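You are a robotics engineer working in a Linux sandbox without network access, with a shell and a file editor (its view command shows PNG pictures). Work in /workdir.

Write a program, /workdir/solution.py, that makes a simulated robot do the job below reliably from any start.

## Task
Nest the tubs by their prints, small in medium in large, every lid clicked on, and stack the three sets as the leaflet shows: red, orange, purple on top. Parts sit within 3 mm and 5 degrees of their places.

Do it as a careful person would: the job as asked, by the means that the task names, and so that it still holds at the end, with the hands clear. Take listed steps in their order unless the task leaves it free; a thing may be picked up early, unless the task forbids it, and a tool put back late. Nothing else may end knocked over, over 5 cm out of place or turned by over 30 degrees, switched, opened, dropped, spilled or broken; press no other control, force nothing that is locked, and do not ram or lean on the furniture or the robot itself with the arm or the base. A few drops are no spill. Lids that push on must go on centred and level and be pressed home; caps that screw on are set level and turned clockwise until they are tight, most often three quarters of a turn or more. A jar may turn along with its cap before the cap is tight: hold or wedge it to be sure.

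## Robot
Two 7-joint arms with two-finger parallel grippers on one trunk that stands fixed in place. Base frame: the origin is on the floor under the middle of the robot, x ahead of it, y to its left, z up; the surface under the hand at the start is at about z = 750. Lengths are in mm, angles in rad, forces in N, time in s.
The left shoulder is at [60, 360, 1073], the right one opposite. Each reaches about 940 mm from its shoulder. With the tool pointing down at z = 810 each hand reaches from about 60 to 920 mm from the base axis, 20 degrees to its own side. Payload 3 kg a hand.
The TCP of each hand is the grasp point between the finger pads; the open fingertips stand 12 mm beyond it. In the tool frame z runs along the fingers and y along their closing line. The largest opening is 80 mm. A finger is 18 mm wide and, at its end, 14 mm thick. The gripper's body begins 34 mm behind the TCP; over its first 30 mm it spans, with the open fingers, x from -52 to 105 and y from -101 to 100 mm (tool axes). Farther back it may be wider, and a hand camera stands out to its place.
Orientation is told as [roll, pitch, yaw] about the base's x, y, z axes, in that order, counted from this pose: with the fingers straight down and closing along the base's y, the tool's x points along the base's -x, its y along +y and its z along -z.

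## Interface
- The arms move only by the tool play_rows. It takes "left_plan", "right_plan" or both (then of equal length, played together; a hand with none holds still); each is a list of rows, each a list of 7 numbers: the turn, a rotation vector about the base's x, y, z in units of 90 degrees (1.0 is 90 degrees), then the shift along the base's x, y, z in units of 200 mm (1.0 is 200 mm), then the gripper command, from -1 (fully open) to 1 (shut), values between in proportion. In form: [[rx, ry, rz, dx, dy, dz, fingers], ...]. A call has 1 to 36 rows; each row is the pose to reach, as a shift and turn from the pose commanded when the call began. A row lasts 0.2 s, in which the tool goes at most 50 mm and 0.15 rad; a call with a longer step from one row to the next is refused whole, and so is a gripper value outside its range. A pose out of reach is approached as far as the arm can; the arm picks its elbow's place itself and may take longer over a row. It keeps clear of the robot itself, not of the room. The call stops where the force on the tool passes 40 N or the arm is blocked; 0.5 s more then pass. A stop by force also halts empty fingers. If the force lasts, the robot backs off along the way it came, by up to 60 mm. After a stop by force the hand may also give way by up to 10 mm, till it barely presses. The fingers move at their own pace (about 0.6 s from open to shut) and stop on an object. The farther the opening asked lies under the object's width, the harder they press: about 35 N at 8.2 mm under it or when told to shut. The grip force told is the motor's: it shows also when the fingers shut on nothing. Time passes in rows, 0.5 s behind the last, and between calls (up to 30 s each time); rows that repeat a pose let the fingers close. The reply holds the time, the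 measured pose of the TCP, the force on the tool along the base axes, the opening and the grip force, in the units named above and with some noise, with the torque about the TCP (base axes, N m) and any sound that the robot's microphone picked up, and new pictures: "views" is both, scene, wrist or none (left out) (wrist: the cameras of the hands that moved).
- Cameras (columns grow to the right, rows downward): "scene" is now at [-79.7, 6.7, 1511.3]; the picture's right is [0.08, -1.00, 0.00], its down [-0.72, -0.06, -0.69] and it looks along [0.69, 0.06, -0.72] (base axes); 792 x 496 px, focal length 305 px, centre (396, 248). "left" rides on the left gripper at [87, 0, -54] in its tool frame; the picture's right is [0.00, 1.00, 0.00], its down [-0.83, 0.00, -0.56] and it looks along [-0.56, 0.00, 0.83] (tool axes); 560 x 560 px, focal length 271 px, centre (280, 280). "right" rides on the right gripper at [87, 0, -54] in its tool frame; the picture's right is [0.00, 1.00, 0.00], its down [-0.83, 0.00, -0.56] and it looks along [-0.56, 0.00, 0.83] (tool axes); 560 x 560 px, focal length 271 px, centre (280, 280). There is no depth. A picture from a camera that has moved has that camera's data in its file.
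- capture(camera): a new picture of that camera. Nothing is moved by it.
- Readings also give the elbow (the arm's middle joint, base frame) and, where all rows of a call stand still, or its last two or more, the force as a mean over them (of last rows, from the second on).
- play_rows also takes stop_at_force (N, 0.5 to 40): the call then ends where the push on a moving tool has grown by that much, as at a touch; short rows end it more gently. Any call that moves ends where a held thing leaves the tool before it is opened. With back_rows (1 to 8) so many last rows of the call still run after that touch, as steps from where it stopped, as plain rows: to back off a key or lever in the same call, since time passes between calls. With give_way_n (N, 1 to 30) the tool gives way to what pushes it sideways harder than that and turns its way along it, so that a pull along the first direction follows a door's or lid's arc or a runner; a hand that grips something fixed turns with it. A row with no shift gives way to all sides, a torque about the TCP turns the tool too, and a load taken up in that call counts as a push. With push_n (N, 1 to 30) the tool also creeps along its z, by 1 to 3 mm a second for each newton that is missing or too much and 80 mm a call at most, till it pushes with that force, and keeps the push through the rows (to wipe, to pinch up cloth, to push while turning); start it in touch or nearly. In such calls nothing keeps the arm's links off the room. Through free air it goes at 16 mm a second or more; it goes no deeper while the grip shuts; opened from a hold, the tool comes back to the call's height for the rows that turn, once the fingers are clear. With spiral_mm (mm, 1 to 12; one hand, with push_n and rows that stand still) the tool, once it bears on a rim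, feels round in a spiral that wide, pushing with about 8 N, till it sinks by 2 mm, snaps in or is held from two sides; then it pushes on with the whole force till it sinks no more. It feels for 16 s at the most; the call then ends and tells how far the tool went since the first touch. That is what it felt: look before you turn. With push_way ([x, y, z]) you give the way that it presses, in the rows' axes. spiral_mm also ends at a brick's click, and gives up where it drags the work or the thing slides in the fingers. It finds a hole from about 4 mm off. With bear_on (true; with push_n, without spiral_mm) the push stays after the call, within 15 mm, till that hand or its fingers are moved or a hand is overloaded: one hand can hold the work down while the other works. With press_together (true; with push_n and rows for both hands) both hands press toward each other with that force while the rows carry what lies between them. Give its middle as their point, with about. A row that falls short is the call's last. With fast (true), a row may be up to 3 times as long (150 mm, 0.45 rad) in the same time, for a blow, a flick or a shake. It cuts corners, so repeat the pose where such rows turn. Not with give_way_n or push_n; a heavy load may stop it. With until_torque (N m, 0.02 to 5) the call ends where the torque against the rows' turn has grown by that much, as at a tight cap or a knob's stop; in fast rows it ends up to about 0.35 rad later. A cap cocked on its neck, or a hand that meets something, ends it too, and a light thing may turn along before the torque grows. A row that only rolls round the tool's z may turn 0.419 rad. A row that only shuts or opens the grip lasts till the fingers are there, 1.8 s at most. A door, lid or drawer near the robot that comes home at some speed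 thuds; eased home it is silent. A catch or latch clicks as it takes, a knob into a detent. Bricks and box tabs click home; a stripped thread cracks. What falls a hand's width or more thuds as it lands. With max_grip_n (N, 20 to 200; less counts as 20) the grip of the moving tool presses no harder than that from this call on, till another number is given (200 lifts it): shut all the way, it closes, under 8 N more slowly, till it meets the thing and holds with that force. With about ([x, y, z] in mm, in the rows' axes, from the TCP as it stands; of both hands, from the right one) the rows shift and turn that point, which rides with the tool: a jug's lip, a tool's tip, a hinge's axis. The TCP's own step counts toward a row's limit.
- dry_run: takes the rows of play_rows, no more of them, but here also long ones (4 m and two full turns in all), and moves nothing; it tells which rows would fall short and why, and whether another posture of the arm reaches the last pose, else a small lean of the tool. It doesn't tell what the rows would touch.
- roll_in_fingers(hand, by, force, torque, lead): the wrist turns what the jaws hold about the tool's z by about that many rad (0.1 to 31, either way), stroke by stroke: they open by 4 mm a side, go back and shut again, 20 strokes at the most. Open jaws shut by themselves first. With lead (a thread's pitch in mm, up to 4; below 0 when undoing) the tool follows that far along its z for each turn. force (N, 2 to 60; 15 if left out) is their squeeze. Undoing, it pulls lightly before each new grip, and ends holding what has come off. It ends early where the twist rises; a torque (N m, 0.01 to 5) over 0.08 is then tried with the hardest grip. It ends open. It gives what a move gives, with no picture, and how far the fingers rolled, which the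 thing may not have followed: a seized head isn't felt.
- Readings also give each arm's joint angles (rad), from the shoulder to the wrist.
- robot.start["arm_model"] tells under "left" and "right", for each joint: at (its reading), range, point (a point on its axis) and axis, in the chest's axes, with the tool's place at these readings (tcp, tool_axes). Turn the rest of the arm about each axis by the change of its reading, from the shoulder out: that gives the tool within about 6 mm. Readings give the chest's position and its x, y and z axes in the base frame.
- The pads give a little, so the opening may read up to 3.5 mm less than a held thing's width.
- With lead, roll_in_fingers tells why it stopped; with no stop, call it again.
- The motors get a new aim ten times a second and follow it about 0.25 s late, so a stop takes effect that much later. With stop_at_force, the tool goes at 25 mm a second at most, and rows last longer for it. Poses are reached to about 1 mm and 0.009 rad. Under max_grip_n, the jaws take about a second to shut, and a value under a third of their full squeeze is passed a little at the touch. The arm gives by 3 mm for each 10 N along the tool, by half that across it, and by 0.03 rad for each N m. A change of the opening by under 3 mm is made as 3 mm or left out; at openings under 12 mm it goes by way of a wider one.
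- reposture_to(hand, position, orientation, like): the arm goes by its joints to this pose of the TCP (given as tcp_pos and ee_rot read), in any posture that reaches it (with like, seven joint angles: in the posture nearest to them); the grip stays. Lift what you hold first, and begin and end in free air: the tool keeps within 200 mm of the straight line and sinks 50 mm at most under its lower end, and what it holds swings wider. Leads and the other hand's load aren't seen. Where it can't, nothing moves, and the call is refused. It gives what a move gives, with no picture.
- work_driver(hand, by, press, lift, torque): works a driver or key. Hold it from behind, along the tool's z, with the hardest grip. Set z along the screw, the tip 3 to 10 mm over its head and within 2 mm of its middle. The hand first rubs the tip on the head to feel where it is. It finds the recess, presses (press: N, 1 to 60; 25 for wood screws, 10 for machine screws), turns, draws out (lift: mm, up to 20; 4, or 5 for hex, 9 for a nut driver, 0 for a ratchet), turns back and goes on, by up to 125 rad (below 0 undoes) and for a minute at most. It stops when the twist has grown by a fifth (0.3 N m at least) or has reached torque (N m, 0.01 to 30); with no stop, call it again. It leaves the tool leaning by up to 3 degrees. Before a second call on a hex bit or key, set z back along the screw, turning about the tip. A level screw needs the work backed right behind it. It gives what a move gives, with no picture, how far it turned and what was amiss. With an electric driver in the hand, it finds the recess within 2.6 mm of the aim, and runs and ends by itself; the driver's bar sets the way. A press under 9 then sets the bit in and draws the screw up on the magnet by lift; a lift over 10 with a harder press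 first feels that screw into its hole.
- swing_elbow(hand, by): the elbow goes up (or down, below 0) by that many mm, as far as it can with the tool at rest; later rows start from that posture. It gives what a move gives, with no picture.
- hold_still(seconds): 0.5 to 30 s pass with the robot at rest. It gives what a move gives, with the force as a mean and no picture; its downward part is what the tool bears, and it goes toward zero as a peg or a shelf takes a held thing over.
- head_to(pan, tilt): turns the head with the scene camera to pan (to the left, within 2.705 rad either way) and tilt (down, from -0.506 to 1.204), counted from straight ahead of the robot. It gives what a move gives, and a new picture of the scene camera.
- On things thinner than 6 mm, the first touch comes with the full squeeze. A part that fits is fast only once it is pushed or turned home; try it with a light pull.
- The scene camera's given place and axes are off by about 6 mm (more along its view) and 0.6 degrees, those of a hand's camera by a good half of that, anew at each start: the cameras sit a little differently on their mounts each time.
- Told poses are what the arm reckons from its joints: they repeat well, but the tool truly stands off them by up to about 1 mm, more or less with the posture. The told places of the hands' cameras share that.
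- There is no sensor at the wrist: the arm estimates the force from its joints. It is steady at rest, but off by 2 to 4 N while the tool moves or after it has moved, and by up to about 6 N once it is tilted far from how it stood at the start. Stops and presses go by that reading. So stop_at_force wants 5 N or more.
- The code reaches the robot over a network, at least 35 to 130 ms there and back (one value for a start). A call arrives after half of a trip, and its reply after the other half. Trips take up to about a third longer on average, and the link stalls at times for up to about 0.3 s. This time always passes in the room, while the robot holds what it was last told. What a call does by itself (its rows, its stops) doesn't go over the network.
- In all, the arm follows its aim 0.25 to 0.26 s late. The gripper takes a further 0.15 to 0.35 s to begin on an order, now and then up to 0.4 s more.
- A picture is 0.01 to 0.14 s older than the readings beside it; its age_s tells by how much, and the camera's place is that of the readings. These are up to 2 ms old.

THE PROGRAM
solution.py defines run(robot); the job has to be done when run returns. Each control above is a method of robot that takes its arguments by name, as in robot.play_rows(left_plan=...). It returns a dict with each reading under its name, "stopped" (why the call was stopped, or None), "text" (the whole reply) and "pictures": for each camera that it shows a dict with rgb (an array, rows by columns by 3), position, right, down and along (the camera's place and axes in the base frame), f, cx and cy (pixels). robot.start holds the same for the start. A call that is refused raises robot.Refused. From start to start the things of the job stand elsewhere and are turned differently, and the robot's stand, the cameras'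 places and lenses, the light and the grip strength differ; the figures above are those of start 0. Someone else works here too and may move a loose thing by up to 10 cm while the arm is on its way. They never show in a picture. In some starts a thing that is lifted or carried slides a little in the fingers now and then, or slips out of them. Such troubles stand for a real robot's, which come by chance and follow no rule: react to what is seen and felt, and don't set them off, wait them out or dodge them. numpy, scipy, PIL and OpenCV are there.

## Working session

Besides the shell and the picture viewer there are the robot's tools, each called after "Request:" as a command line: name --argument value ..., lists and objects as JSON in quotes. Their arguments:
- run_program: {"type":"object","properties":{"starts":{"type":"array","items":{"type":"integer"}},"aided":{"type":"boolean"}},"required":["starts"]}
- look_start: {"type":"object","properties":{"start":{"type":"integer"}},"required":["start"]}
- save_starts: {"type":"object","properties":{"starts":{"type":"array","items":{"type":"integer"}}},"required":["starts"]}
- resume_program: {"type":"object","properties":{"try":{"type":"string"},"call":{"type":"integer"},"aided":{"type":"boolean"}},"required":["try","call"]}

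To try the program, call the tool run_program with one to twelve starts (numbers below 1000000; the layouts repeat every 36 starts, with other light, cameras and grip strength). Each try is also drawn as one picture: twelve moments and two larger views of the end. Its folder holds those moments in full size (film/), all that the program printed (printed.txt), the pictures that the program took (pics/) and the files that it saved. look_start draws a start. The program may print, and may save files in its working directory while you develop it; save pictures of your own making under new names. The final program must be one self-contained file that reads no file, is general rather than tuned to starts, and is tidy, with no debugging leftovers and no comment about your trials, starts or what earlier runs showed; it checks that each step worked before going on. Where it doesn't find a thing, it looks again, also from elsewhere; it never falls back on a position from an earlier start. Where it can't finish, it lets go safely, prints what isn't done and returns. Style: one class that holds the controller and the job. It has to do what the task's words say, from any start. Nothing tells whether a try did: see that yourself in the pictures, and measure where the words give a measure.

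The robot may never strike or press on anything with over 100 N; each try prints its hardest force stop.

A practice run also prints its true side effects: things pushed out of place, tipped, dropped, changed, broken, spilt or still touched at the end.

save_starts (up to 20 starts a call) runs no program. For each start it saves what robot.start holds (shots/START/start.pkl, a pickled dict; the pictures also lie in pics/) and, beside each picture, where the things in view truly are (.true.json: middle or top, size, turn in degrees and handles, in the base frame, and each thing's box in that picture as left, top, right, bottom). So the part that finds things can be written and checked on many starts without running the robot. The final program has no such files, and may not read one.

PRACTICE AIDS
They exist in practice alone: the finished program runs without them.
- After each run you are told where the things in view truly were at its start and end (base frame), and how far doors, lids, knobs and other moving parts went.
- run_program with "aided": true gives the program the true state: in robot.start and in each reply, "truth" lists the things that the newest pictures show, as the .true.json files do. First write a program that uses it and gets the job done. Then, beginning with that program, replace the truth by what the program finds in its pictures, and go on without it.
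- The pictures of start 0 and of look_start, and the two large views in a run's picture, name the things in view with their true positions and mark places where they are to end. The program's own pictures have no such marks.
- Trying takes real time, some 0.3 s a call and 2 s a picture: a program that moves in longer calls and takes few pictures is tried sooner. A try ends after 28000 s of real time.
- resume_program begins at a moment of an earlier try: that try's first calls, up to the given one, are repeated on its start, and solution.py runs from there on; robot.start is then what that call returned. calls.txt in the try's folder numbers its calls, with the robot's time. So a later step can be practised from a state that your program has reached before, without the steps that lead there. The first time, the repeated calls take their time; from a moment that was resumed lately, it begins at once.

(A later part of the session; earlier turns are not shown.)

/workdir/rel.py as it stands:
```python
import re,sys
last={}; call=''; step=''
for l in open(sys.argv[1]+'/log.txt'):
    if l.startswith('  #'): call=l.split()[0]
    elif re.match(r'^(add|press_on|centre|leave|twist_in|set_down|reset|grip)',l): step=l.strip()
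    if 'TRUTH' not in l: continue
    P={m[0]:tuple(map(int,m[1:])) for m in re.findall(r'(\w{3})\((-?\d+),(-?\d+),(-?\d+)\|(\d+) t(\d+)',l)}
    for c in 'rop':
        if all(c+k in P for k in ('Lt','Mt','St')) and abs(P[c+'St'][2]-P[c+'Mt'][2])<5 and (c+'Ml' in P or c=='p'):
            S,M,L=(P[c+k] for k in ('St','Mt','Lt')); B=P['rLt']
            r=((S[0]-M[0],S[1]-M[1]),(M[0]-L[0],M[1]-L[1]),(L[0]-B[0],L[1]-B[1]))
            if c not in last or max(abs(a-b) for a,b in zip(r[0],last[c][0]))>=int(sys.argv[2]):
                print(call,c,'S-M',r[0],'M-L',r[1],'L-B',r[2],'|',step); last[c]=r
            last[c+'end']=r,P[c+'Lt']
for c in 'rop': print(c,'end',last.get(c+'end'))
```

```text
truly, at the end (base frame, mm): large printed tub middle [359.0, -6.0, 784.0], turned 88.0 degrees; medium printed tub middle [359.0, -6.0, 781.0], turned -89.0 degrees; large orange print tub middle [359.0, -6.0, 850.0], turned -91.0 degrees; medium orange print tub middle [360.0, -5.0, 847.0], turned -92.0 degrees; large grape print tub middle [360.0, -5.0, 917.0], turned -36.0 degrees; medium grape print tub middle [360.0, -7.0, 914.0], turned -89.0 degrees; large lid middle [359.0, -6.0, 816.0], turned 179.0 degrees; large orange lid middle [360.0, -5.0, 882.0], turned -91.0 degrees; large purple lid middle [360.0, -5.0, 948.0], turned -90.0 degrees; small purple lid middle [360.0, -6.0, 930.0], turned -90.0 degrees; kitchen scale middle [370.0, 522.0, 759.0], turned -90.0 degrees; kitchen scale tare button middle [284.0, 467.0, 769.0], slid to -0.0 (shut 0.0, open 2.0); grape tub tray middle [569.0, -496.0, 756.0], turned -90.0 degrees; porridge oats box middle [532.0, -740.0, 857.0], turned -63.0 degrees; orange tub tray middle [610.0, 295.0, 756.0], turned -90.0 degrees
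truly, parts that move: kitchen scale tare button slides from 0 (shut) to 2 (open) mm: -0 at the start, -0 to -0 on the way, -0 at the end
The medium red tub is in place, 0.8 mm from its seat.
The small red tub is in place, 0.6 mm from its seat.
The small red lid is in place, 0.8 mm from its seat.
The medium red lid is in place, 0.4 mm from its seat.
The large red lid is in place, 0.0 mm from its seat.
The large orange tub is in place, 0.7 mm from its seat.
The medium orange tub is in place, 0.1 mm from its seat.
The small orange tub is in place, 1.3 mm from its seat.
The small orange lid is in place, 0.4 mm from its seat.
The medium orange lid is in place, 0.6 mm from its seat.
The large orange lid is in place, 0.0 mm from its seat.
The large purple tub is in place, 0.2 mm from its seat.
The medium purple tub is in place, 1.3 mm from its seat.
The small purple tub is in place, 0.1 mm from its seat.
The small purple lid is in place, 0.2 mm from its seat.
The medium purple lid is in place, 1.2 mm from its seat.
The large purple lid is in place, 0.0 mm from its seat.
All three sets are nested, closed and stacked.
calls 720 time 950.3 cpu 25

start 44: the program ran to its end; ended at 960 s after 761 calls; force stops 0; side effects: none; picture: runs/028_start44/film.png
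truly, at the start (base frame, mm): large printed tub middle [862.0, -13.0, 784.0], turned 90.0 degrees; medium printed tub middle [681.0, 133.0, 778.0], turned -89.0 degrees; small printed tub middle [551.0, 216.0, 772.0], turned 90.0 degrees; large orange print tub middle [716.0, 561.0, 789.0], turned -90.0 degrees; medium orange print tub middle [631.0, 419.0, 783.0], turned -90.0 degrees; small orange print tub middle [485.0, 579.0, 777.0], turned -90.0 degrees; large grape print tub middle [687.0, -356.0, 789.0], turned -88.0 degrees; medium grape print tub middle [598.0, -216.0, 783.0], turned -88.0 degrees; small grape print tub middle [457.0, -381.0, 777.0], turned -88.0 degrees; large lid middle [709.0, 276.0, 755.0], turned -86.0 degrees; medium lid middle [622.0, -72.0, 755.0], turned -89.0 degrees; small lid middle [569.0, 81.0, 755.0], turned -103.0 degrees; large orange lid middle [506.0, 433.0, 760.0], turned -90.0 degrees; medium orange lid middle [592.0, 569.0, 760.0], turned -90.0 degrees; small orange lid middle [734.0, 417.0, 760.0], turned -90.0 degrees; large purple lid middle [473.0, -234.0, 760.0], turned -88.0 degrees
truly, at the end (base frame, mm): large printed tub middle [381.0, -8.0, 784.0], turned 93.0 degrees; medium printed tub middle [381.0, -9.0, 781.0], turned -89.0 degrees; large orange print tub middle [381.0, -8.0, 850.0], turned -141.0 degrees; medium orange print tub middle [382.0, -8.0, 847.0], turned -88.0 degrees; large grape print tub middle [381.0, -8.0, 917.0], turned -35.0 degrees; medium grape print tub middle [382.0, -8.0, 914.0], turned -88.0 degrees; small grape print tub middle [382.0, -8.0, 911.0], turned 1.0 degrees; large lid middle [381.0, -8.0, 816.0], turned -158.0 degrees; large orange lid middle [381.0, -8.0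, 882.0], turned -89.0 degrees; large purple lid middle [381.0, -8.0, 948.0], turned -88.0 degrees; medium purple lid middle [381.0, -8.0, 939.0], turned 2.0 degrees; small purple lid middle [382.0, -8.0, 930.0], turned -88.0 degrees; porridge oats box middle [532.0, -540.0, 857.0], turned -63.0 degrees; orange tub tray middle [610.0, 495.0, 756.0], turned -90.0 degrees; kitchen scale tare button middle [284.0, 667.0, 769.0], slid to -0.0 (shut 0.0, open 2.0); grape tub tray middle [579.0, -293.0, 756.0], turned -88.0 degrees
truly, parts that move: kitchen scale tare button slides from 0 (shut) to 2 (open) mm: -0 at the start, -0 to -0 on the way, -0 at the end
The medium red tub is in place, 0.6 mm from its seat.
The small red tub is in place, 0.7 mm from its seat.
The small red lid is in place, 0.9 mm from its seat.
The medium red lid is in place, 0.5 mm from its seat.
The large red lid is in place, 0.0 mm from its seat.
The large orange tub is in place, 0.3 mm from its seat.
The medium orange tub is in place, 1.0 mm from its seat.
The small orange tub is in place, 0.6 mm from its seat.
The small orange lid is in place, 0.6 mm from its seat.
The medium orange lid is in place, 0.2 mm from its seat.
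The large orange lid is in place, 0.0 mm from its seat.
The large purple tub is in place, 0.1 mm from its seat.
The medium purple tub is in place, 0.7 mm from its seat.
The small purple tub is in place, 0.3 mm from its seat.
The small purple lid is in place, 0.8 mm from its seat.
The medium purple lid is in place, 0.3 mm from its seat.
The large purple lid is in place, 0.0 mm from its seat.
All three sets are nested, closed and stacked.
calls 761 time 959.7 cpu 26

start 45: the program ran to its end; ended at 977 s after 715 calls; force stops 0; side effects: none; picture: runs/028_start45/film.png
truly, at the start (base frame, mm): large printed tub middle [839.0, 6.0, 784.0], turned 178.0 degrees; medium printed tub middle [697.0, 119.0, 778.0], turned -90.0 degrees; small printed tub middle [558.0, 230.0, 772.0], turned 79.0 degrees; large orange print tub middle [716.0, 561.0, 789.0], turned -90.0 degrees; medium orange print tub middle [631.0, 419.0, 783.0], turned -90.0 degrees; small orange print tub middle [485.0, 579.0, 777.0], turned -90.0 degrees; large grape print tub middle [686.0, -358.0, 789.0], turned -87.0 degrees; medium grape print tub middle [593.0, -221.0, 783.0], turned -87.0 degrees; small grape print tub middle [456.0, -389.0, 777.0], turned -87.0 degrees; large lid middle [687.0, 275.0, 755.0], turned -95.0 degrees; medium lid middle [633.0, -85.0, 755.0], turned -90.0 degrees; small lid middle [580.0, 72.0, 755.0], turned -94.0 degrees; large orange lid middle [506.0, 433.0, 760.0], turned -90.0 degrees; medium orange lid middle [592.0, 569.0, 760.0], turned -90.0 degrees; small orange lid middle [734.0, 417.0, 760.0], turned -90.0 degrees; large purple lid middle [469.0, -242.0, 760.0], turned -87.0 degrees
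truly, at the end (base frame, mm): large printed tub middle [381.0, -2.0, 784.0], turned -175.0 degrees; medium printed tub middle [380.0, -3.0, 781.0], turned -85.0 degrees; large orange print tub middle [381.0, -2.0, 850.0], turned -142.0 degrees; medium orange print tub middle [381.0, -2.0, 847.0], turned -87.0 degrees; large grape print tub middle [381.0, -2.0, 917.0], turned -34.0 degrees; medium grape print tub middle [381.0, -3.0, 914.0], turned -87.0 degrees; large lid middle [381.0, -2.0, 816.0], turned -161.0 degrees; large orange lid middle [381.0, -2.0, 882.0], turned -87.0 degrees; large purple lid middle [381.0, -2.0, 948.0], turned -87.0 degrees; medium purple lid middle [381.0, -3.0, 939.0], turned 3.0 degrees; small purple lid middle [381.0, -4.0, 930.0], turned -86.0 degrees; porridge oats box middle [532.0, -540.0, 857.0], turned -63.0 degrees; orange tub tray middle [610.0, 495.0, 756.0], turned -90.0 degrees; kitchen scale tare button middle [284.0, 667.0, 769.0], slid to -0.0 (shut 0.0, open 2.0); grape tub tray middle [576.0, -298.0, 756.0], turned -87.0 degrees; kitchen scale middle [370.0, 722.0, 759.0], turned -90.0 degrees
truly, parts that move: kitchen scale tare button slides from 0 (shut) to 2 (open) mm: -0 at the start, -0 to -0 on the way, -0 at the end
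The medium red tub is in place, 0.9 mm from its seat.
The small red tub is in place, 1.0 mm from its seat.
The small red lid is in place, 0.9 mm from its seat.
The medium red lid is in place, 1.0 mm from its seat.
The large red lid is in place, 0.0 mm from its seat.
The large orange tub is in place, 0.4 mm from its seat.
The medium orange tub is in place, 0.6 mm from its seat.
The small orange tub is in place, 0.9 mm from its seat.
The small orange lid is in place, 0.6 mm from its seat.
The medium orange lid is in place, 0.2 mm from its seat.
The large orange lid is in place, 0.0 mm from its seat.
The large purple tub is in place, 0.3 mm from its seat.
The medium purple tub is in place, 1.0 mm from its seat.
The small purple tub is in place, 0.1 mm from its seat.
The small purple lid is in place, 1.3 mm from its seat.
The medium purple lid is in place, 1.1 mm from its seat.
The large purple lid is in place, 0.0 mm from its seat.
All three sets are nested, closed and stacked.
calls 715 time 976.5 cpu 27
```

```bash
cd /workdir; awk '/^fetch_base/,0' runs/028_start42/log.txt | cut -c1-230 | head -60
```

```text
fetch_base large red tub
choose_site large red tub
  choose_site => [436.91 -40.   750.  ]
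  #27 t=42 l [489.8, 570.6, 1059.7] [0.0, 0.0, -0.002] F[-0.5, 0.3, 0.5] w80.0 0.1 q[-0.39 -0.19 -0.06]  
  #28 t=43 l [400.3, 450.3, 1058.9] [0.004, -0.002, 0.0] F[-1.0, 0.2, 0.3] w80.0 0.0 q[-0.34 -0.61  0.07]  
  #29 t=46 r [743.2, -80.5, 1059.9] [0.344, 0.0, -1.185] F[0.6, -0.4, -0.1] w30.4 0.1 q[0.18 0.44 0.25]  
  #30 t=47 r [743.9, -81.2, 908.4] [0.351, -0.002, -1.184] F[0.4, -0.3, 0.1] w30.4 0.0 q[0.23 0.64 0.17]  
  #31 capture pic11
     fit large red tub from [825.18 -48.26 752.5 ] -> [828.92 -46.34 745.35] 0.57 ('TRUE', [827.0, -46.0], [750.0, 818.0], 0)
search large red tub
  #32 t=49 r [743.2, -82.3, 1029.5] [0.348, -0.002, -1.183] F[0.5, -0.3, 0.7] w30.4 0.1 q[0.18 0.47 0.24]  
  #33 t=51 r [746.8, -84.2, 1029.8] [0.003, -0.005, 0.004] F[-0.5, -0.7, 0.1] w80.0 0.2 q[0.11 0.7  0.41]  
  #34 capture pic12
  search => None
  #35 t=54 r [742.4, -81.1, 1029.7] [0.354, 0.004, -1.183] F[1.1, -1.2, 1.0] w30.0 0.1 q[0.17 0.46 0.25]  
  #36 t=56 r [742.4, -80.7, 908.2] [0.355, 0.002, -1.18] F[0.4, -1.7, 0.1] w30.0 0.0 q[0.21 0.63 0.19]  
  #37 capture pic13
     fit large red tub from [823.75 -47.26 752.5 ] -> [829.26 -46.34 744.94] 0.56 ('TRUE', [827.0, -46.0], [750.0, 818.0], 0)
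search large red tub
  #38 t=57 r [741.7, -80.9, 1030.0] [0.353, 0.002, -1.18] F[0.6, 0.2, 0.5] w30.0 0.1 q[0.16 0.46 0.26]  
  #39 t=60 r [746.2, -82.8, 1029.6] [0.0, 0.002, 0.005] F[0.6, 0.2, 0.2] w79.6 0.1 q[0.11 0.71 0.42]  
  #40 capture pic14
  search => None
  #41 t=63 r [742.3, -81.0, 1030.1] [0.351, 0.003, -1.185] F[0.3, -1.3, 0.0] w30.4 0.0 q[0.16 0.46 0.26]  
  #42 t=64 r [742.8, -80.9, 908.5] [0.351, 0.002, -1.18] F[1.0, -0.4, 0.7] w30.4 0.0 q[0.21 0.63 0.2 ]  
  #43 capture pic15
     fit large red tub from [823.75 -47.39 752.5 ] -> [829.17 -46.26 744.99] 0.57 ('TRUE', [827.0, -46.0], [750.0, 818.0], 0)
search large red tub
  #44 t=66 r [742.3, -81.1, 1029.9] [0.349, 0.002, -1.182] F[1.2, -0.4, 0.2] w30.4 0.1 q[0.19 0.46 0.23]  
  #45 t=68 r [745.9, -82.9, 1029.8] [-0.002, 0.004, 0.005] F[1.0, 0.5, 0.0] w80.0 0.0 q[0.1  0.71 0.43]  
  #46 capture pic16
  search => None
  #47 t=71 r [741.6, -80.3, 1029.3] [0.349, 0.003, -1.183] F[2.0, -0.5, -0.6] w29.6 0.2 q[0.15 0.46 0.27]  
  #48 t=73 r [742.6, -80.4, 908.7] [0.353, 0.004, -1.18] F[0.3, -1.7, -0.4] w29.6 0.1 q[0.2  0.64 0.2 ]  
  #49 capture pic17
     fit large red tub from [823.57 -47.34 752.5 ] -> [829.06 -46.57 744.41] 0.57 ('TRUE', [827.0, -46.0], [750.0, 818.0], 0)
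search large red tub
  #50 t=74 r [742.2, -81.2, 1029.7] [0.349, 0.003, -1.18] F[0.7, -0.9, -0.6] w29.6 0.1 q[0.18 0.46 0.24]  
  #51 t=76 r [745.8, -82.4, 1029.4] [0.005, -0.004, 0.0] F[0.2, 0.3, 0.1] w80.0 0.1 q[0.09 0.7  0.44]  
  #52 capture pic18
  search => None
  #53 t=80 r [742.0, -81.0, 1029.6] [0.349, 0.0, -1.185] F[1.1, -1.1, 0.3] w30.0 0.1 q[0.18 0.46 0.24]  
  #54 t=81 r [742.2, -80.2, 908.8] [0.349, -0.002, -1.181] F[1.3, -1.1, 1.3] w30.0 0.1 q[0.2  0.64 0.21]  
  #55 capture pic19
     fit large red tub from [823.77 -47.34 752.5 ] -> [829.15 -46.31 745.37] 0.56 ('TRUE', [827.0, -46.0], [750.0, 818.0], 0)
search large red tub
  #56 t=82 r [741.8, -80.7, 1029.4] [0.345, -0.002, -1.181] F[1.0, -0.2, 0.1] w30.0 0.0 q[0.17 0.46 0.25]  
  #57 t=85 r [746.0, -82.6, 1030.1] [0.003, -0.004, 0.004] F[1.3, 0.0, -0.5] w79.6 0.0 q[0.09 0.71 0.45]  
  #58 capture pic20
  search => None
  #59 t=87 r [745.8, -83.0, 1059.6] [0.004, -0.003, -0.002] F[0.6, -0.9, -0.4] w79.6 0.0 q[0.1  0.7  0.45]  
  #60 t=90 r [400.1, -450.3, 1059.1] [0.004, -0.003, 0.0] F[0.8, 0.7, 0.5] w79.6 0.0 q[-0.39 -0.61  0.13]  
```

```bash
cd /workdir && grep -n "stopped\|blocked" runs/028_start54/log.txt | grep -v "changed by as" | cut -c1-260; grep -nE "^(search|put_back|set_again)" runs/028_start54/log.txt
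```

```text
1095:  #457 t=599 l [691.1, 521.1, 772.5] [-0.002, -0.002, 1.566] F[-0.4, -1.8, 0.8] w53.0 0.1 q[-0.05  0.77 -0.21]  stopped in row 1 (left hand): the force on the tool passed its limit a
59:search large red tub
66:search large red tub
103:search large red tub
205:set_again medium red tub
322:set_again small red tub
1031:set_again small orange lid
1096:put_back
1104:search medium orange lid
1183:put_back
1211:search medium orange lid
1345:set_again medium orange lid
1408:search large orange lid
```

```bash
cd /workdir && for d in runs/028_*; do echo "== $d snaps $(grep -c snap $d/log.txt)  $(grep -E '^(search|put_back)' $d/log.txt | grep -v 'large red tub' | sort | uniq -c | tr '\n' ';') again $(grep -c ^set_again $d/log.txt) base-searches $(grep -c '^search large red tub' $d/log.txt)"; python3 rel.py $d 9 | grep end; done
```

```text
== runs/028_start38 snaps 9        1 put_back;      1 search large orange lid;      1 search medium orange lid; again 0 base-searches 3
r end (((0, 1), (0, -2), (0, 0)), (387, -15, 784, 68, 0))
o end (((0, 0), (0, 0), (0, 0)), (387, -15, 850, 69, 0))
p end (((-1, 0), (1, 0), (0, 0)), (387, -15, 917, 70, 1))
== runs/028_start39 snaps 9   again 7 base-searches 3
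r end (((1, 1), (0, 1), (0, 0)), (424, -77, 784, 68, 0))
o end (((-1, 1), (-2, 1), (0, 0)), (424, -77, 850, 69, 0))
p end (((-1, -1), (-1, -1), (0, 1)), (424, -76, 917, 68, 0))
== runs/028_start40 snaps 9   again 2 base-searches 3
r end (((0, 0), (-1, 0), (0, 0)), (360, -29, 784, 68, 0))
o end (((-1, 0), (-1, 0), (0, 0)), (360, -29, 850, 68, 0))
p end (((0, -1), (0, 0), (0, 0)), (360, -29, 917, 68, 0))
== runs/028_start41 snaps 9   again 4 base-searches 5
r end (((1, 0), (0, 1), (0, 0)), (413, 23, 784, 68, 0))
o end (((-1, 1), (0, 1), (0, 0)), (413, 23, 850, 68, 0))
p end (((1, 0), (0, -1), (0, 1)), (413, 24, 917, 69, 0))
== runs/028_start42 snaps 0   again 0 base-searches 5
r end None
o end None
p end None
== runs/028_start43 snaps 9   again 0 base-searches 4
r end (((0, -1), (-1, 0), (0, 0)), (369, -27, 784, 68, 0))
o end (((0, 1), (1, -1), (0, 0)), (369, -27, 850, 68, 0))
p end (((0, -2), (0, 0), (0, 0)), (369, -27, 917, 69, 0))
== runs/028_start44 snaps 9        1 search medium red tub; again 4 base-searches 3
r end (((-1, 2), (0, -1), (0, 0)), (381, -8, 784, 68, 0))
o end (((-1, 1), (1, 0), (0, 0)), (381, -8, 850, 68, 0))
p end (((0, 0), (1, 0), (0, 0)), (381, -8, 917, 68, 0))
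== runs/028_start45 snaps 9        1 search small red tub; again 2 base-searches 3
r end (((1, -1), (-1, -1), (0, 0)), (381, -2, 784, 68, 0))
o end (((-1, 0), (0, 0), (0, 0)), (381, -2, 850, 68, 0))
p end (((0, -1), (0, -1), (0, 0)), (381, -2, 917, 69, 0))
== runs/028_start54 snaps 9        2 put_back;      1 search large orange lid;      2 search medium orange lid; again 4 base-searches 3
r end (((-1, 0), (1, 1), (0, 0)), (477, -88, 784, 68, 0))
o end (((-1, 0), (0, -1), (0, 0)), (477, -88, 850, 69, 0))
p end (((0, -1), (0, 0), (1, 0)), (478, -88, 917, 69, 0))
== runs/028_start55 snaps 9   again 3 base-searches 3
r end (((1, -1), (0, 0), (0, 0)), (359, -6, 784, 68, 0))
o end (((1, 0), (1, 1), (0, 0)), (359, -6, 850, 69, 1))
p end (((0, 1), (0, -2), (1, 1)), (360, -5, 917, 69, 0))
== runs/028_start60 snaps 9        1 search large orange tub; again 6 base-searches 3
r end (((2, 1), (-1, 0), (0, 0)), (374, -4, 784, 68, 0))
o end (((0, 1), (0, 0), (0, 0)), (374, -4, 850, 68, 0))
p end (((0, -2), (0, 0), (0, 0)), (374, -4, 917, 68, 0))
== runs/028_start66 snaps 9        1 search large purple tub; again 13 base-searches 3
r end (((2, 0), (-1, 1), (0, 0)), (486, -67, 784, 68, 0))
o end (((1, 0), (0, 2), (0, 0)), (486, -67, 850, 68, 0))
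p end (((1, -1), (0, 1), (0, 0)), (486, -67, 917, 69, 0))
```

```bash
cd /workdir && awk '/^add medium orange lid/,/^bring medium orange lid/' runs/028_start54/log.txt | cut -c1-250 | grep -v TRUTH; echo; sed -n 1150,1235p runs/028_start54/log.txt | cut -c1-250 | grep -v TRUTH
```

```text
add medium orange lid
pick medium orange lid
grasp_turn medium orange lid
  grasp_turn => [ 0.  0. 90.]
  #448 t=588 l [698.3, 515.9, 1023.1] [-0.002, 0.001, 1.568] F[1.1, 0.0, -1.2] w40.1 0.1 q[ 0.02  0.39 -0.29]  
  #449 t=589 l [698.7, 516.1, 872.6] [-0.002, 0.001, 1.568] F[-0.3, 1.4, -1.4] w40.1 0.1 q[-0.01  0.59 -0.25]  
  #450 capture pic95
     fit medium orange lid from [697.43 516.75 752.5 ] -> [689.69 518.26 754.02] 0.99 ('TRUE', [692.0, 519.0], [755.0, 764.0], 0)
  #451 t=591 l [690.1, 518.5, 808.5] [-0.002, 0.001, 1.568] F[0.1, -0.7, -0.2] w40.1 0.0 q[-0.03  0.69 -0.23]  
  #452 t=593 l [690.2, 518.6, 785.6] [-0.002, 0.001, 1.568] F[0.8, -0.4, 0.7] w40.1 0.1 q[-0.04  0.74 -0.22]  
  #453 capture pic96
     fit medium orange lid from [689.69 518.26 754.02] -> [691.07 518.37 754.02] 0.8 ('TRUE', [692.0, 519.0], [755.0, 764.0], 0)
  #454 t=594 l [689.8, 518.7, 777.0] [-0.002, 0.001, 1.568] F[0.1, -1.3, 0.6] w40.1 0.0 q[-0.04  0.75 -0.21]  
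  #455 t=596 l [690.2, 518.0, 771.4] [0.0, 0.001, 1.568] F[1.0, -0.5, 0.7] w40.1 0.0 q[-0.04  0.77 -0.21]  stopped in row 8 (left hand): the force on the tool changed by as much
  #456 t=598 l [690.2, 518.1, 771.4] [0.0, 0.001, 1.568] F[0.8, -0.7, 0.8] w55.3 0.0 q[-0.04  0.77 -0.21]  
  #457 t=599 l [691.1, 521.1, 772.5] [-0.002, -0.002, 1.566] F[-0.4, -1.8, 0.8] w53.0 0.1 q[-0.05  0.77 -0.21]  stopped in row 1 (left hand): the force on the tool passed its limit a
put_back
  #458 t=600 l [690.2, 517.8, 771.4] [-0.003, -0.004, 1.566] F[0.5, -0.9, -0.2] w54.6 0.0 q[-0.04  0.76 -0.21]  
  #459 t=602 l [690.3, 517.8, 772.6] [-0.003, -0.004, 1.566] F[0.8, -1.0, -0.6] w54.6 0.1 q[-0.04  0.76 -0.21]  
  #460 t=604 l [690.3, 517.8, 772.6] [-0.003, -0.004, 1.566] F[0.7, -1.0, -0.4] w52.5 0.1 q[-0.04  0.76 -0.21]  
  #461 t=605 l [690.0, 517.7, 774.5] [-0.003, -0.004, 1.566] F[1.0, -1.0, -1.6] w52.5 0.0 q[-0.04  0.76 -0.21]  
  #462 t=606 l [689.9, 517.7, 774.5] [-0.003, -0.004, 1.566] F[0.9, -0.9, -1.5] w45.6 0.0 q[-0.04  0.76 -0.21]  
  #463 t=608 l [690.4, 517.3, 794.9] [-0.003, -0.004, 1.566] F[1.2, -0.7, -1.2] w45.6 0.0 q[-0.03  0.72 -0.23]  
  put_back => None
search medium orange lid
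  #464 t=609 l [690.0, 517.4, 1030.5] [-0.003, -0.004, 1.566] F[1.0, -0.7, -1.2] w45.6 0.0 q[ 0.03  0.35 -0.31]  
  #465 t=612 l [700.1, 517.2, 1030.2] [-0.005, -0.002, -0.003] F[0.1, 0.3, -0.7] w79.6 0.1 q[-0.15  0.37 -0.11]  
  #466 capture pic97
  search => None
grasp_turn medium orange lid
  grasp_turn => [ 0.  0. 90.]
  #467 t=616 l [691.4, 512.8, 1030.1] [-0.004, -0.003, 1.572] F[-0.3, -0.3, 1.0] w40.5 0.0 q[ 0.03  0.35 -0.31]  
  #468 t=618 l [691.5, 512.8, 872.5] [-0.005, -0.004, 1.569] F[1.8, -1.3, 1.2] w40.5 0.2 q[ 0.    0.57 -0.26]  
  #469 capture pic98
     fit medium orange lid from [691.15 513.76 752.5 ] -> [689.58 513.51 754.92] 0.99 ('TRUE', [691.0, 514.0], [755.0, 764.0], 0)
  #470 t=619 l [690.2, 512.9, 809.6] [-0.005, -0.004, 1.571] F[0.6, 0.3, 0.1] w40.5 0.0 q[-0.02  0.68 -0.23]  
  #471 t=621 l [690.1, 512.6, 786.5] [-0.005, -0.004, 1.569] F[0.1, -0.6, -0.5] w40.5 0.1 q[-0.03  0.73 -0.22]  
  #472 capture pic99
     fit medium orange lid from [689.58 513.51 754.92] -> [689.69 513.62 754.92] 0.96 ('TRUE', [691.0, 514.0], [755.0, 764.0], 0)
  #473 t=622 l [689.6, 513.0, 778.2] [-0.004, -0.004, 1.569] F[0.5, -0.9, 0.4] w40.5 0.1 q[-0.03  0.75 -0.22]  
  #474 t=624 l [689.6, 513.1, 771.4] [-0.004, -0.004, 1.569] F[0.3, -0.6, 0.0] w40.5 0.1 q[-0.03  0.76 -0.21]  stopped in row 9 (left hand): the force on the tool changed by as much
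  #475 t=626 l [689.7, 513.1, 771.6] [-0.004, -0.004, 1.569] F[0.3, -1.0, -0.2] w54.9 0.0 q[-0.03  0.76 -0.21]  
  #476 t=627 l [689.4, 513.2, 798.6] [-0.004, -0.004, 1.569] F[-0.2, 0.1, -2.7] w54.9 0.0 q[-0.02  0.7  -0.23]  
still_held
  #477 capture pic100
     fit medium orange lid from [689.4 513.2 781.3] -> [689.16 513.72 782.1 ] 1.0 ('TRUE', [690.0, 514.0], [783.0, 792.0], 0)
  still_held => True
     hang [ -0.6  -0.  -17.3]
  pick => None
bring medium orange lid

  set_down => False
     landed [ 0.62 -0.03 13.12]
  #485 t=639 l [472.2, -86.0, 912.9] [-0.002, 0.0, 0.003] F[1.2, 0.2, -0.1] w55.1 0.0 q[0.61 0.38 0.22]  
find_stack large orange tub 
  #486 t=640 l [471.8, -85.4, 1070.1] [-0.002, 0.0, 0.003] F[0.4, 0.5, -1.7] w55.1 0.1 q[0.59 0.18 0.25]  
  #487 t=642 l [550.3, -84.1, 1118.7] [0.007, 0.002, 0.003] F[1.9, -1.2, -1.6] w55.1 0.1 q[0.56 0.34 0.21]  
  #488 capture pic103
     fit large orange tub from [470.83 -84.51 815.78] -> [471.96 -85.33 816.05] 1.0 ('TRUE', [472.0, -84.0], [816.0, 885.0], 1)
     fit medium orange tub from [472.81 -87.19 819.05] -> [473.14 -87.48 819.05] 1.0 ('TRUE', [474.0, -87.0], [819.0, 876.0], 1)
  find_stack => 
  #489 t=643 l [471.9, -86.8, 1118.9] [0.007, -0.002, 0.004] F[1.0, -1.7, -1.1] w55.1 0.1 q[0.59 0.16 0.25]  
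  #490 t=645 l [472.3, -87.0, 913.6] [0.007, 0.0, 0.004] F[-0.5, 0.7, -0.6] w55.1 0.1 q[0.61 0.39 0.23]  
still_held
  #491 capture pic104
     fit medium orange lid from [472.3 -87.  896.3] -> [473.05 -86.75 894.4 ] 0.58 ('TRUE', [473.0, -87.0], [891.0, 911.0], 6)
  still_held => False
     hang [ -0.6  -0.  -17.3]
set_down medium orange lid
  #492 t=646 l [473.6, -87.6, 897.5] [0.002, -0.004, 0.004] F[-1.0, 1.8, 6.1] w54.9 0.1 q[0.61 0.42 0.23]  
  #493 t=648 l [473.6, -87.7, 896.6] [-0.003, -0.007, 0.004] F[-1.0, -0.2, -0.5] w55.1 0.2 q[0.61 0.41 0.23]  stopped in row 5 (left hand): the force on the tool changed by as much
  set_down => False
     landed [-0.14 -0.22 11.45]
  #494 t=649 l [473.5, -87.2, 911.6] [0.005, 0.003, -0.005] F[-0.3, 0.6, -1.5] w55.1 0.0 q[0.6  0.39 0.23]  
  bring => False
put_back
grasp_turn medium orange lid
  grasp_turn => [ 0.  0. 90.]
  #495 t=651 l [473.1, -87.3, 1049.7] [0.005, 0.003, -0.005] F[-0.6, 0.1, -0.4] w55.1 0.0 q[0.58 0.21 0.26]  
  #496 t=655 l [689.8, 514.0, 1050.1] [0.003, 0.016, 1.567] F[1.5, -1.8, -0.9] w55.1 0.1 q[-0.01  0.34 -0.26]  
  #497 t=657 l [689.3, 513.6, 852.7] [0.002, 0.012, 1.564] F[-0.7, 0.5, -0.1] w55.1 0.1 q[-0.04  0.6  -0.22]  
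  #498 t=661 l [689.4, 513.9, 772.4] [0.003, 0.014, 1.565] F[-0.3, -0.1, -0.1] w55.1 0.2 q[-0.07  0.76 -0.18]  
  #499 t=663 l [689.5, 513.9, 773.7] [0.004, 0.012, 1.566] F[0.3, -0.3, -1.9] w55.1 0.0 q[-0.07  0.76 -0.18]  
  #500 t=666 l [689.5, 513.7, 773.6] [0.003, 0.003, 1.565] F[-0.5, -0.9, -2.0] w53.0 0.0 q[-0.06  0.76 -0.19]  
  #501 t=667 l [689.5, 513.7, 775.7] [0.004, 0.004, 1.564] F[-0.2, -1.0, -1.7] w53.0 0.0 q[-0.06  0.75 -0.19]  
  #502 t=668 l [689.2, 514.2, 775.4] [0.004, 0.012, 1.563] F[-0.6, -1.1, -1.0] w46.1 0.1 q[-0.07  0.75 -0.18]  
  #503 t=670 l [689.7, 514.3, 795.7] [0.002, 0.012, 1.563] F[0.4, 0.1, -1.8] w46.1 0.0 q[-0.06  0.71 -0.2 ]  
  put_back => None
true_up medium orange lid
inspect medium orange lid
find_stack large orange tub 
  #504 t=671 l [688.6, 513.8, 1023.7] [0.004, 0.012, 1.563] F[0.4, -0.2, -1.2] w46.1 0.0 q[ 0.    0.35 -0.28]  
  #505 t=674 l [526.3, -84.3, 1023.6] [0.009, 0.01, -0.009] F[0.7, -0.3, 0.4] w46.1 0.1 q[0.54 0.35 0.25]  
  #506 capture pic105
     fit large orange tub from [471.96 -85.33 816.05] -> [472.27 -86.76 815.52] 1.0 ('TRUE', [473.0, -86.0], [816.0, 885.0], 0)
     fit medium orange tub from [473.45 -88.91 818.52] -> [473.76 -89.2  818.52] 1.0 ('TRUE', [475.0, -88.0], [819.0, 876.0], 0)
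  find_stack => 
     fit medium orange lid from [473.45 -88.91 867.32] -> [462.63 -81.79 859.04] 0.14 ('TRUE', [690.0, 514.0], [755.0, 764.0], 0)
  inspect => False
SUM medium orange lid left NOT SEEN rest 11.5  to seat [-0.63  1.72  0.52] to base [ 2.51 -1.63] base z 749.4 t 674.5
  true_up => False
search medium orange lid
  #507 t=676 l [526.1, -84.6, 1030.5] [0.003, 0.01, -0.005] F[0.6, -1.3, -0.5] w46.1 0.1 q[0.54 0.34 0.25]  
  #508 t=679 l [699.0, 514.6, 1030.6] [0.0, 0.011, -0.007] F[2.2, -0.8, -1.1] w80.1 0.0 q[-0.12  0.38 -0.14]  
  #509 capture pic106
  search => None
pick medium orange lid
grasp_turn medium orange lid
  grasp_turn => [ 0.  0. 90.]
  #510 t=683 l [689.6, 513.7, 1029.7] [0.004, 0.005, 1.566] F[2.6, 0.8, -1.3] w40.0 0.1 q[ 0.05  0.36 -0.33]  
  #511 t=685 l [689.9, 513.7, 872.5] [0.007, 0.007, 1.562] F[-0.5, 1.3, -0.8] w40.0 0.0 q[ 0.04  0.58 -0.31]  
  #512 capture pic107
     fit medium orange lid from [690.44 513.19 752.5 ] -> [689.05 513.21 754.26] 0.97 ('TRUE', [690.0, 514.0], [755.0, 764.0], 0)
  #513 t=686 l [689.3, 514.3, 809.5] [0.005, 0.007, 1.564] F[1.5, -1.0, 0.4] w40.0 0.0 q[ 0.02  0.69 -0.28]  
  #514 t=688 l [688.6, 513.5, 786.0] [0.007, 0.007, 1.564] F[0.8, -0.7, -0.4] w40.0 0.0 q[ 0.01  0.74 -0.27]  
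  #515 capture pic108
     fit medium orange lid from [689.05 513.21 754.26] -> [689.23 513.35 754.26] 0.87 ('TRUE', [690.0, 514.0], [755.0, 764.0], 0)
  #516 t=689 l [689.3, 513.3, 777.6] [0.007, 0.007, 1.564] F[-0.6, -0.8, -1.1] w40.0 0.1 q[ 0.01  0.76 -0.26]  
  #517 t=691 l [688.8, 513.0, 771.5] [0.007, 0.007, 1.564] F[-0.3, 0.4, 0.5] w40.0 0.1 q[ 0.01  0.77 -0.26]  stopped in row 7 (left hand): the force on the tool changed by as much
  #518 t=692 l [688.7, 513.0, 771.8] [0.007, 0.007, 1.564] F[-0.3, 0.5, 1.4] w55.3 0.1 q[ 0.01  0.77 -0.26]  
  #519 t=694 l [688.6, 513.8, 799.6] [0.007, 0.007, 1.564] F[1.5, 0.0, -1.0] w55.3 0.0 q[ 0.02  0.71 -0.27]  
still_held
  #520 capture pic109
     fit medium orange lid from [688.6 513.8 782.3] -> [688.34 513.62 782.01] 1.0 ('TRUE', [689.0, 514.0], [783.0, 792.0], 0)
  still_held => True
     hang [ -0.6  -0.  -17.3]
```

```bash
cd /workdir && awk '/^add medium orange lid/,/^bring medium orange lid/' runs/028_start38/log.txt | cut -c1-250 | grep -v TRUTH;  awk '/^add large orange lid/,/^bring large orange lid/' runs/028_start38/log.txt | cut -c1-250 | grep -v TRUTH
```

```text
add medium orange lid
pick medium orange lid
grasp_turn medium orange lid
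  grasp_turn => [ 0.  0. 90.]
  #391 t=511 l [595.9, 570.3, 1023.8] [-0.002, 0.003, 1.574] F[-0.1, 1.1, 0.0] w40.0 0.0 q[-0.57  0.13  0.2 ]  
  #392 t=513 l [596.4, 570.5, 872.3] [-0.002, 0.004, 1.573] F[0.7, 1.0, 0.7] w40.0 0.0 q[-0.61  0.38  0.23]  
  #393 capture pic92
     fit medium orange lid from [595.59 570.87 752.5 ] -> [591.15 568.88 755.57] 0.97 ('TRUE', [592.0, 569.0], [755.0, 764.0], 0)
  #394 t=514 l [592.0, 569.0, 810.1] [-0.002, 0.004, 1.573] F[-0.7, 0.6, 1.6] w40.0 0.1 q[-0.59  0.51  0.21]  
  #395 t=516 l [590.9, 569.0, 787.3] [-0.002, 0.004, 1.573] F[-0.3, 0.8, 0.1] w40.0 0.1 q[-0.58  0.56  0.19]  
  #396 capture pic93
     fit medium orange lid from [591.15 568.88 755.57] -> [591.27 568.45 755.57] 0.74 ('TRUE', [592.0, 569.0], [755.0, 764.0], 0)
  #397 t=517 l [590.8, 569.4, 778.2] [-0.002, 0.004, 1.573] F[1.0, 0.5, 0.4] w40.0 0.0 q[-0.58  0.58  0.18]  
  #398 t=520 l [591.1, 569.6, 771.4] [-0.002, 0.004, 1.573] F[0.0, 1.4, 0.5] w40.0 0.2 q[-0.57  0.6   0.18]  stopped in row 9 (left hand): the force on the tool changed by as much
  #399 t=521 l [593.1, 569.2, 775.6] [0.002, 0.002, 1.572] F[2.0, 2.3, 10.0] w55.7 0.0 q[-0.57  0.59  0.18]  
  #400 t=522 l [591.2, 569.5, 798.7] [-0.001, 0.003, 1.572] F[2.7, 1.0, 0.2] w56.0 0.1 q[-0.58  0.53  0.19]  
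still_held
  #401 capture pic94
     fit medium orange lid from [591.2 569.5 781.4] -> [593.43 572.55 777.4 ] 0.0 ('TRUE', [597.0, 534.0], [755.0, 764.0], 0)
  still_held => False
     hang [ -0.6  -0.  -17.3]
put_back
  #402 t=525 l [591.6, 568.9, 775.7] [0.0, 0.003, 1.572] F[0.7, 1.6, -0.2] w56.0 0.0 q[-0.56  0.59  0.17]  stopped in row 6 (left hand): the force on the tool changed by as much
  #403 t=526 l [591.8, 570.1, 776.8] [-0.001, 0.003, 1.572] F[0.4, 1.1, 0.8] w56.0 0.1 q[-0.56  0.59  0.17]  
  #404 t=528 l [591.8, 570.1, 776.8] [-0.001, 0.003, 1.572] F[0.6, 1.0, 0.9] w51.9 0.2 q[-0.56  0.59  0.17]  
  #405 t=528 l [591.9, 569.8, 779.7] [-0.001, 0.003, 1.572] F[0.4, 2.3, 0.5] w51.9 0.1 q[-0.56  0.58  0.17]  
  #406 t=530 l [592.0, 569.8, 779.8] [-0.001, 0.003, 1.572] F[0.4, 2.1, 0.5] w45.8 0.1 q[-0.56  0.58  0.17]  
  #407 t=531 l [591.7, 569.6, 799.9] [-0.001, 0.003, 1.572] F[0.8, 1.4, 0.0] w45.8 0.1 q[-0.57  0.53  0.18]  
  put_back => None
search medium orange lid
  #408 t=533 l [592.0, 569.7, 1030.9] [-0.002, 0.004, 1.574] F[0.2, 1.4, -1.3] w45.8 0.0 q[-0.59  0.11  0.23]  
  #409 t=536 l [601.7, 569.6, 1031.3] [-0.003, -0.004, -0.007] F[0.0, 1.7, 0.8] w80.0 0.0 q[-0.64  0.14  0.28]  
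  #410 capture pic95
  search => None
grasp_turn medium orange lid
  grasp_turn => [0. 0. 0.]
  #411 t=538 l [640.1, 506.8, 1030.8] [-0.003, -0.003, -0.002] F[-0.8, 1.3, 0.1] w40.0 0.1 q[-0.64  0.2   0.41]  
  #412 t=540 l [640.1, 506.8, 873.0] [-0.003, -0.003, -0.003] F[-1.4, 2.7, 0.2] w40.0 0.1 q[-0.57  0.45  0.33]  
  #413 capture pic96
     fit medium orange lid from [639.13 506.01 752.5 ] -> [638.   506.41 754.86] 1.0 ('TRUE', [639.0, 506.0], [755.0, 764.0], 0)
  #414 t=542 l [639.2, 507.7, 810.7] [-0.003, -0.003, -0.002] F[-0.6, 1.0, 0.5] w40.0 0.2 q[-0.53  0.57  0.28]  
  #415 t=544 l [638.1, 507.1, 787.6] [-0.003, -0.003, -0.003] F[-1.1, 0.5, -0.4] w40.0 0.0 q[-0.54  0.62  0.28]  
  #416 capture pic97
     fit medium orange lid from [638.   506.41 754.86] -> [637.78 506.18 754.86] 1.0 ('TRUE', [639.0, 506.0], [755.0, 764.0], 0)
  #417 t=545 l [637.9, 507.4, 779.1] [-0.003, -0.003, -0.003] F[0.7, 1.9, -0.4] w40.0 0.1 q[-0.53  0.64  0.27]  
  #418 t=547 l [638.4, 506.8, 771.1] [-0.002, -0.003, -0.003] F[-0.4, 0.9, 0.5] w40.0 0.0 q[-0.52  0.66  0.26]  stopped in row 8 (left hand): the force on the tool changed by as much
  #419 t=549 l [638.4, 506.7, 771.2] [-0.002, -0.003, -0.003] F[-0.1, 0.6, 0.6] w54.8 0.1 q[-0.52  0.66  0.26]  
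  #420 t=550 l [638.5, 507.0, 798.9] [-0.003, -0.003, -0.002] F[-0.1, 1.2, -0.5] w54.8 0.1 q[-0.54  0.6   0.28]  
still_held
  #421 capture pic98
     fit medium orange lid from [638.5 507.  781.6] -> [637.75 507.   782.24] 1.0 ('TRUE', [639.0, 506.0], [783.0, 792.0], 0)
  still_held => True
     hang [ -0.6  -0.  -17.3]
  pick => None
bring medium orange lid
add large orange lid
pick large orange lid
  #455 t=594 l [440.4, -17.2, 1060.2] [0.0, 0.0, 0.0] F[-0.4, 1.5, -0.5] w45.8 0.2 q[-0.24 -0.04  1.01]  
  #456 t=597 l [399.3, 449.9, 1059.8] [-0.009, 0.0, -0.002] F[0.3, 0.3, -0.6] w45.8 0.1 q[-0.43 -0.61  0.15]  
  #457 t=598 l [399.6, 450.1, 1060.3] [-0.002, 0.002, 0.0] F[0.0, 0.8, -0.3] w45.8 0.0 q[-0.33 -0.61  0.07] reposture_to 
grasp_turn large orange lid
  grasp_turn => [0. 0. 0.]
  #458 t=600 l [505.5, 431.2, 1060.8] [0.0, -0.003, 0.002] F[0.7, 1.5, 0.2] w60.0 0.1 q[-0.3  -0.28  0.14]  
  #459 t=602 l [506.3, 431.4, 871.9] [0.0, -0.002, 0.0] F[1.2, 1.9, -1.1] w60.0 0.0 q[-0.3   0.09  0.14]  
  #460 capture pic102
     fit large orange lid from [506.66 431.24 752.5 ] -> [497.28 416.36 754.62] 0.1 ('TRUE', [505.0, 404.0], [755.0, 764.0], 0)
search large orange lid
  #461 t=604 l [505.8, 431.1, 1030.2] [0.0, -0.003, 0.002] F[0.8, 1.1, -1.8] w60.0 0.0 q[-0.29 -0.24  0.13]  
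  #462 t=605 l [516.4, 431.1, 1028.9] [0.0, -0.003, 0.002] F[0.2, 2.2, -0.4] w80.0 0.0 q[-0.29 -0.21  0.13]  
  #463 capture pic103
  search => None
grasp_turn large orange lid
  grasp_turn => [0. 0. 0.]
  #464 t=607 l [504.2, 404.5, 1029.5] [0.0, -0.003, 0.002] F[-0.2, 0.9, -1.0] w60.0 0.0 q[-0.26 -0.26  0.15]  
  #465 t=609 l [504.9, 404.1, 872.6] [0.0, -0.003, 0.0] F[-0.2, 1.2, 0.4] w60.0 0.0 q[-0.26  0.08  0.15]  
  #466 capture pic104
     fit large orange lid from [504.67 404.02 752.5 ] -> [504.01 404.08 755.15] 1.0 ('TRUE', [505.0, 404.0], [755.0, 764.0], 0)
  #467 t=610 l [504.0, 403.5, 809.9] [0.0, -0.003, 0.0] F[0.4, 2.3, 1.2] w60.0 0.1 q[-0.24  0.27  0.12]  
  #468 t=612 l [503.6, 404.5, 786.6] [0.0, -0.003, 0.0] F[0.8, 1.5, -0.4] w60.0 0.0 q[-0.26  0.34  0.12]  
  #469 capture pic105
     fit large orange lid from [504.01 404.08 755.15] -> [504.52 404.44 755.15] 1.0 ('TRUE', [505.0, 404.0], [755.0, 764.0], 0)
  #470 t=613 l [503.8, 404.2, 778.1] [0.0, -0.003, 0.0] F[-0.2, 2.4, -0.1] w60.0 0.1 q[-0.25  0.36  0.11]  
  #471 t=615 l [503.5, 404.4, 771.5] [0.002, -0.003, 0.0] F[0.2, 2.0, 0.8] w60.0 0.0 q[-0.24  0.39  0.1 ]  stopped in row 7 (left hand): the force on the tool changed by as much
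  #472 t=616 l [503.5, 404.4, 771.5] [0.002, -0.003, 0.0] F[0.5, 1.7, 0.7] w75.1 0.1 q[-0.24  0.38  0.1 ]  
  #473 t=617 l [503.8, 403.9, 799.4] [0.0, -0.003, 0.002] F[0.1, 1.6, 0.1] w75.1 0.1 q[-0.27  0.3   0.14]  
still_held
  #474 capture pic106
     fit large orange lid from [503.8 403.9 782.1] -> [504.59 404.1  782.83] 1.0 ('TRUE', [506.0, 404.0], [783.0, 792.0], 0)
  still_held => True
     hang [ -0.6  -0.  -17.3]
  pick => None
bring large orange lid
```

```bash
cd /workdir && ls runs/028_start54/pics | grep -E "^4[4-7]" | grep png; ls runs/028_start38/pics | grep -E "^(39|40|41)" | grep png; python3 - <<'EOF'
from PIL import Image
fs=['runs/028_start54/pics/450_left.png','runs/028_start54/pics/453_left.png','runs/028_start54/pics/466_left.png','runs/028_start38/pics/393_left.png','runs/028_start38/pics/396_left.png','runs/028_start38/pics/401_left.png']
im=Image.new('RGB',(560*3,1120))
for i,f in enumerate(fs):
    try: im.paste(Image.open(f),(560*(i%3),560*(i//3)))
    except Exception as e: print(e)
im.save('dev/m1.png')
EOF
sed -n 1400,1412p runs/028_start54/log.txt | cut -c1-200; sed -n 1125,1152p runs/028_start54/log.txt | cut -c1-330
```

```text
441_left.png
475_left.png
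392_left.png
395_left.png
398_left.png
403_left.png
407_left.png
410_left.png
[Errno 2] No such file or directory: 'runs/028_start54/pics/450_left.png'
[Errno 2] No such file or directory: 'runs/028_start54/pics/453_left.png'
[Errno 2] No such file or directory: 'runs/028_start54/pics/466_left.png'
[Errno 2] No such file or directory: 'runs/028_start38/pics/393_left.png'
[Errno 2] No such file or directory: 'runs/028_start38/pics/396_left.png'
[Errno 2] No such file or directory: 'runs/028_start38/pics/401_left.png'
add large orange lid
pick large orange lid
grasp_turn large orange lid
  grasp_turn => [0. 0. 0.]
  #579 t=772 l [610.6, 377.3, 1024.1] [-0.007, 0.002, -0.002] F[-0.2, -0.9, -1.2] w60.4 0.2 q[ 0.12  0.06 -0.16]  
  #580 t=773 l [610.2, 376.5, 871.8] [-0.004, 0.002, 0.0] F[-1.8, 0.4, -0.3] w60.4 0.1 q[ 0.11  0.32 -0.13]  
  #581 capture pic116
     fit large orange lid from [611.13 376.44 752.5 ] -> [597.13 370.44 752.5 ] 0.0 ('TRUE', [515.0, 85.0], [750.0, 759.0], 0)
search large orange lid
  #582 t=775 l [610.5, 377.1, 1030.5] [-0.004, 0.0, 0.0] F[0.4, 0.7, -0.7] w60.4 0.2 q[ 0.12  0.05 -0.15]  
  #583 t=776 l [620.1, 376.6, 1029.7] [-0.004, 0.0, 0.0] F[0.5, 0.7, -0.8] w80.1 0.2 q[ 0.12  0.08 -0.15]  
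  #584 capture pic117
  #585 t=778 l [530.3, 467.4, 1030.0] [-0.005, -0.002, 0.0] F[0.9, -0.1, -1.9] w80.1 0.1 q[ 0.02 -0.15 -0.24]  
     fit medium orange lid from [689.4 513.2 781.3] -> [689.16 513.72 782.1 ] 1.0 ('TRUE', [690.0, 514.0], [783.0, 792.0], 0)
  still_held => True
     hang [ -0.6  -0.  -17.3]
  pick => None
bring medium orange lid
find_stack large orange tub 
  #478 t=629 l [689.4, 514.0, 1069.6] [-0.002, -0.003, 1.569] F[1.0, 0.6, -0.2] w54.9 0.0 q[ 0.04  0.32 -0.32]  
  #479 t=632 l [551.7, -82.7, 1117.8] [0.004, 0.002, 0.003] F[-0.4, 0.8, -1.0] w54.9 0.1 q[0.57 0.34 0.2 ]  
  #480 capture pic101
     fit large orange tub from [471.37 -83.41 815.16] -> [470.83 -84.51 815.78] 1.0 ('TRUE', [472.0, -83.0], [816.0, 885.0], 0)
     fit medium orange tub from [471.74 -86.41 818.78] -> [471.68 -86.37 818.78] 1.0 ('TRUE', [473.0, -85.0], [819.0, 876.0], 0)
  find_stack => 
  #481 t=634 l [471.6, -85.6, 1117.2] [0.002, 0.0, 0.005] F[0.3, -0.5, -1.4] w54.9 0.0 q[0.6  0.15 0.24]  
       TRUTH rLt(472,-83,784|68 t0 y-26) rMt(473,-82,781|56 t0 y-90) rSt(472,-82,778|44 t0 y-165) rSl(472,-82,798|9 t0 y-100) rMl(473,-82,807|9 t0 y-36) rLl(472,-83,816|9 t0 y-161) oLt(472,-83,850|69 t0 y-90) oMt(473,-85,847|57 t0 y-90) oSt(472,-85,844|45 t0 y-179) oSl(472,-85,864|10 t0 y-90) oMl(473,-86,1105|10 t0 y178)
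  #482 t=635 l [472.5, -86.3, 913.3] [0.002, 0.002, 0.003] F[0.3, 1.4, -0.3] w54.9 0.2 q[0.61 0.38 0.22]  
       TRUTH rLt(472,-83,784|68 t0 y-26) rMt(473,-82,781|56 t0 y-90) rSt(472,-82,778|44 t0 y-165) rSl(472,-82,798|9 t0 y-100) rMl(473,-82,807|9 t0 y-36) rLl(472,-83,816|9 t0 y-161) oLt(472,-83,850|69 t0 y-90) oMt(473,-85,847|57 t0 y-90) oSt(472,-85,844|45 t0 y-179) oSl(472,-85,864|10 t0 y-90) oMl(474,-87,901|10 t0 y178)
still_held
  #483 capture pic102
       TRUTH rLt(472,-83,784|68 t0 y-26) rMt(473,-82,781|56 t0 y-90) rSt(472,-82,778|44 t0 y-165) rSl(472,-82,798|9 t0 y-100) rMl(473,-82,807|9 t0 y-36) rLl(472,-83,816|9 t0 y-161) oLt(472,-83,850|69 t0 y-90) oMt(473,-85,847|57 t0 y-90) oSt(472,-85,844|45 t0 y-179) oSl(472,-85,864|10 t0 y-90) oMl(474,-87,901|11 t0 y178)
     fit medium orange lid from [472.5 -86.3 896. ] -> [473.2  -85.99 895.31] 0.81 ('TRUE', [474.0, -87.0], [895.0, 906.0], 0)
  still_held => True
     hang [ -0.6  -0.  -17.3]
set_down medium orange lid
  #484 t=637 l [472.9, -86.4, 898.0] [-0.004, 0.0, 0.003] F[2.0, 0.1, -0.3] w55.1 0.0 q[0.62 0.41 0.22]  stopped in row 4 (left hand): the force on the tool changed by as much
       TRUTH rLt(472,-84,784|68 t0 y-26) rMt(473,-84,781|56 t0 y-90) rSt(473,-83,778|44 t0 y-165) rSl(473,-83,798|9 t0 y-100) rMl(473,-84,807|9 t0 y-36) rLl(472,-84,816|9 t0 y-161) oLt(472,-84,850|69 t1 y-90) oMt(474,-87,847|57 t1 y-90) oSt(473,-86,844|45 t1 y-180) oSl(473,-87,864|10 t1 y-90) oMl(474,-87,885|20 t6 y178)
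  set_down => False
     landed [ 0.62 -0.03 13.12]
  #485 t=639 l [472.2, -86.0, 912.9] [-0.002, 0.0, 0.003] F[1.2, 0.2, -0.1] w55.1 0.0 q[0.61 0.38 0.22]  
```

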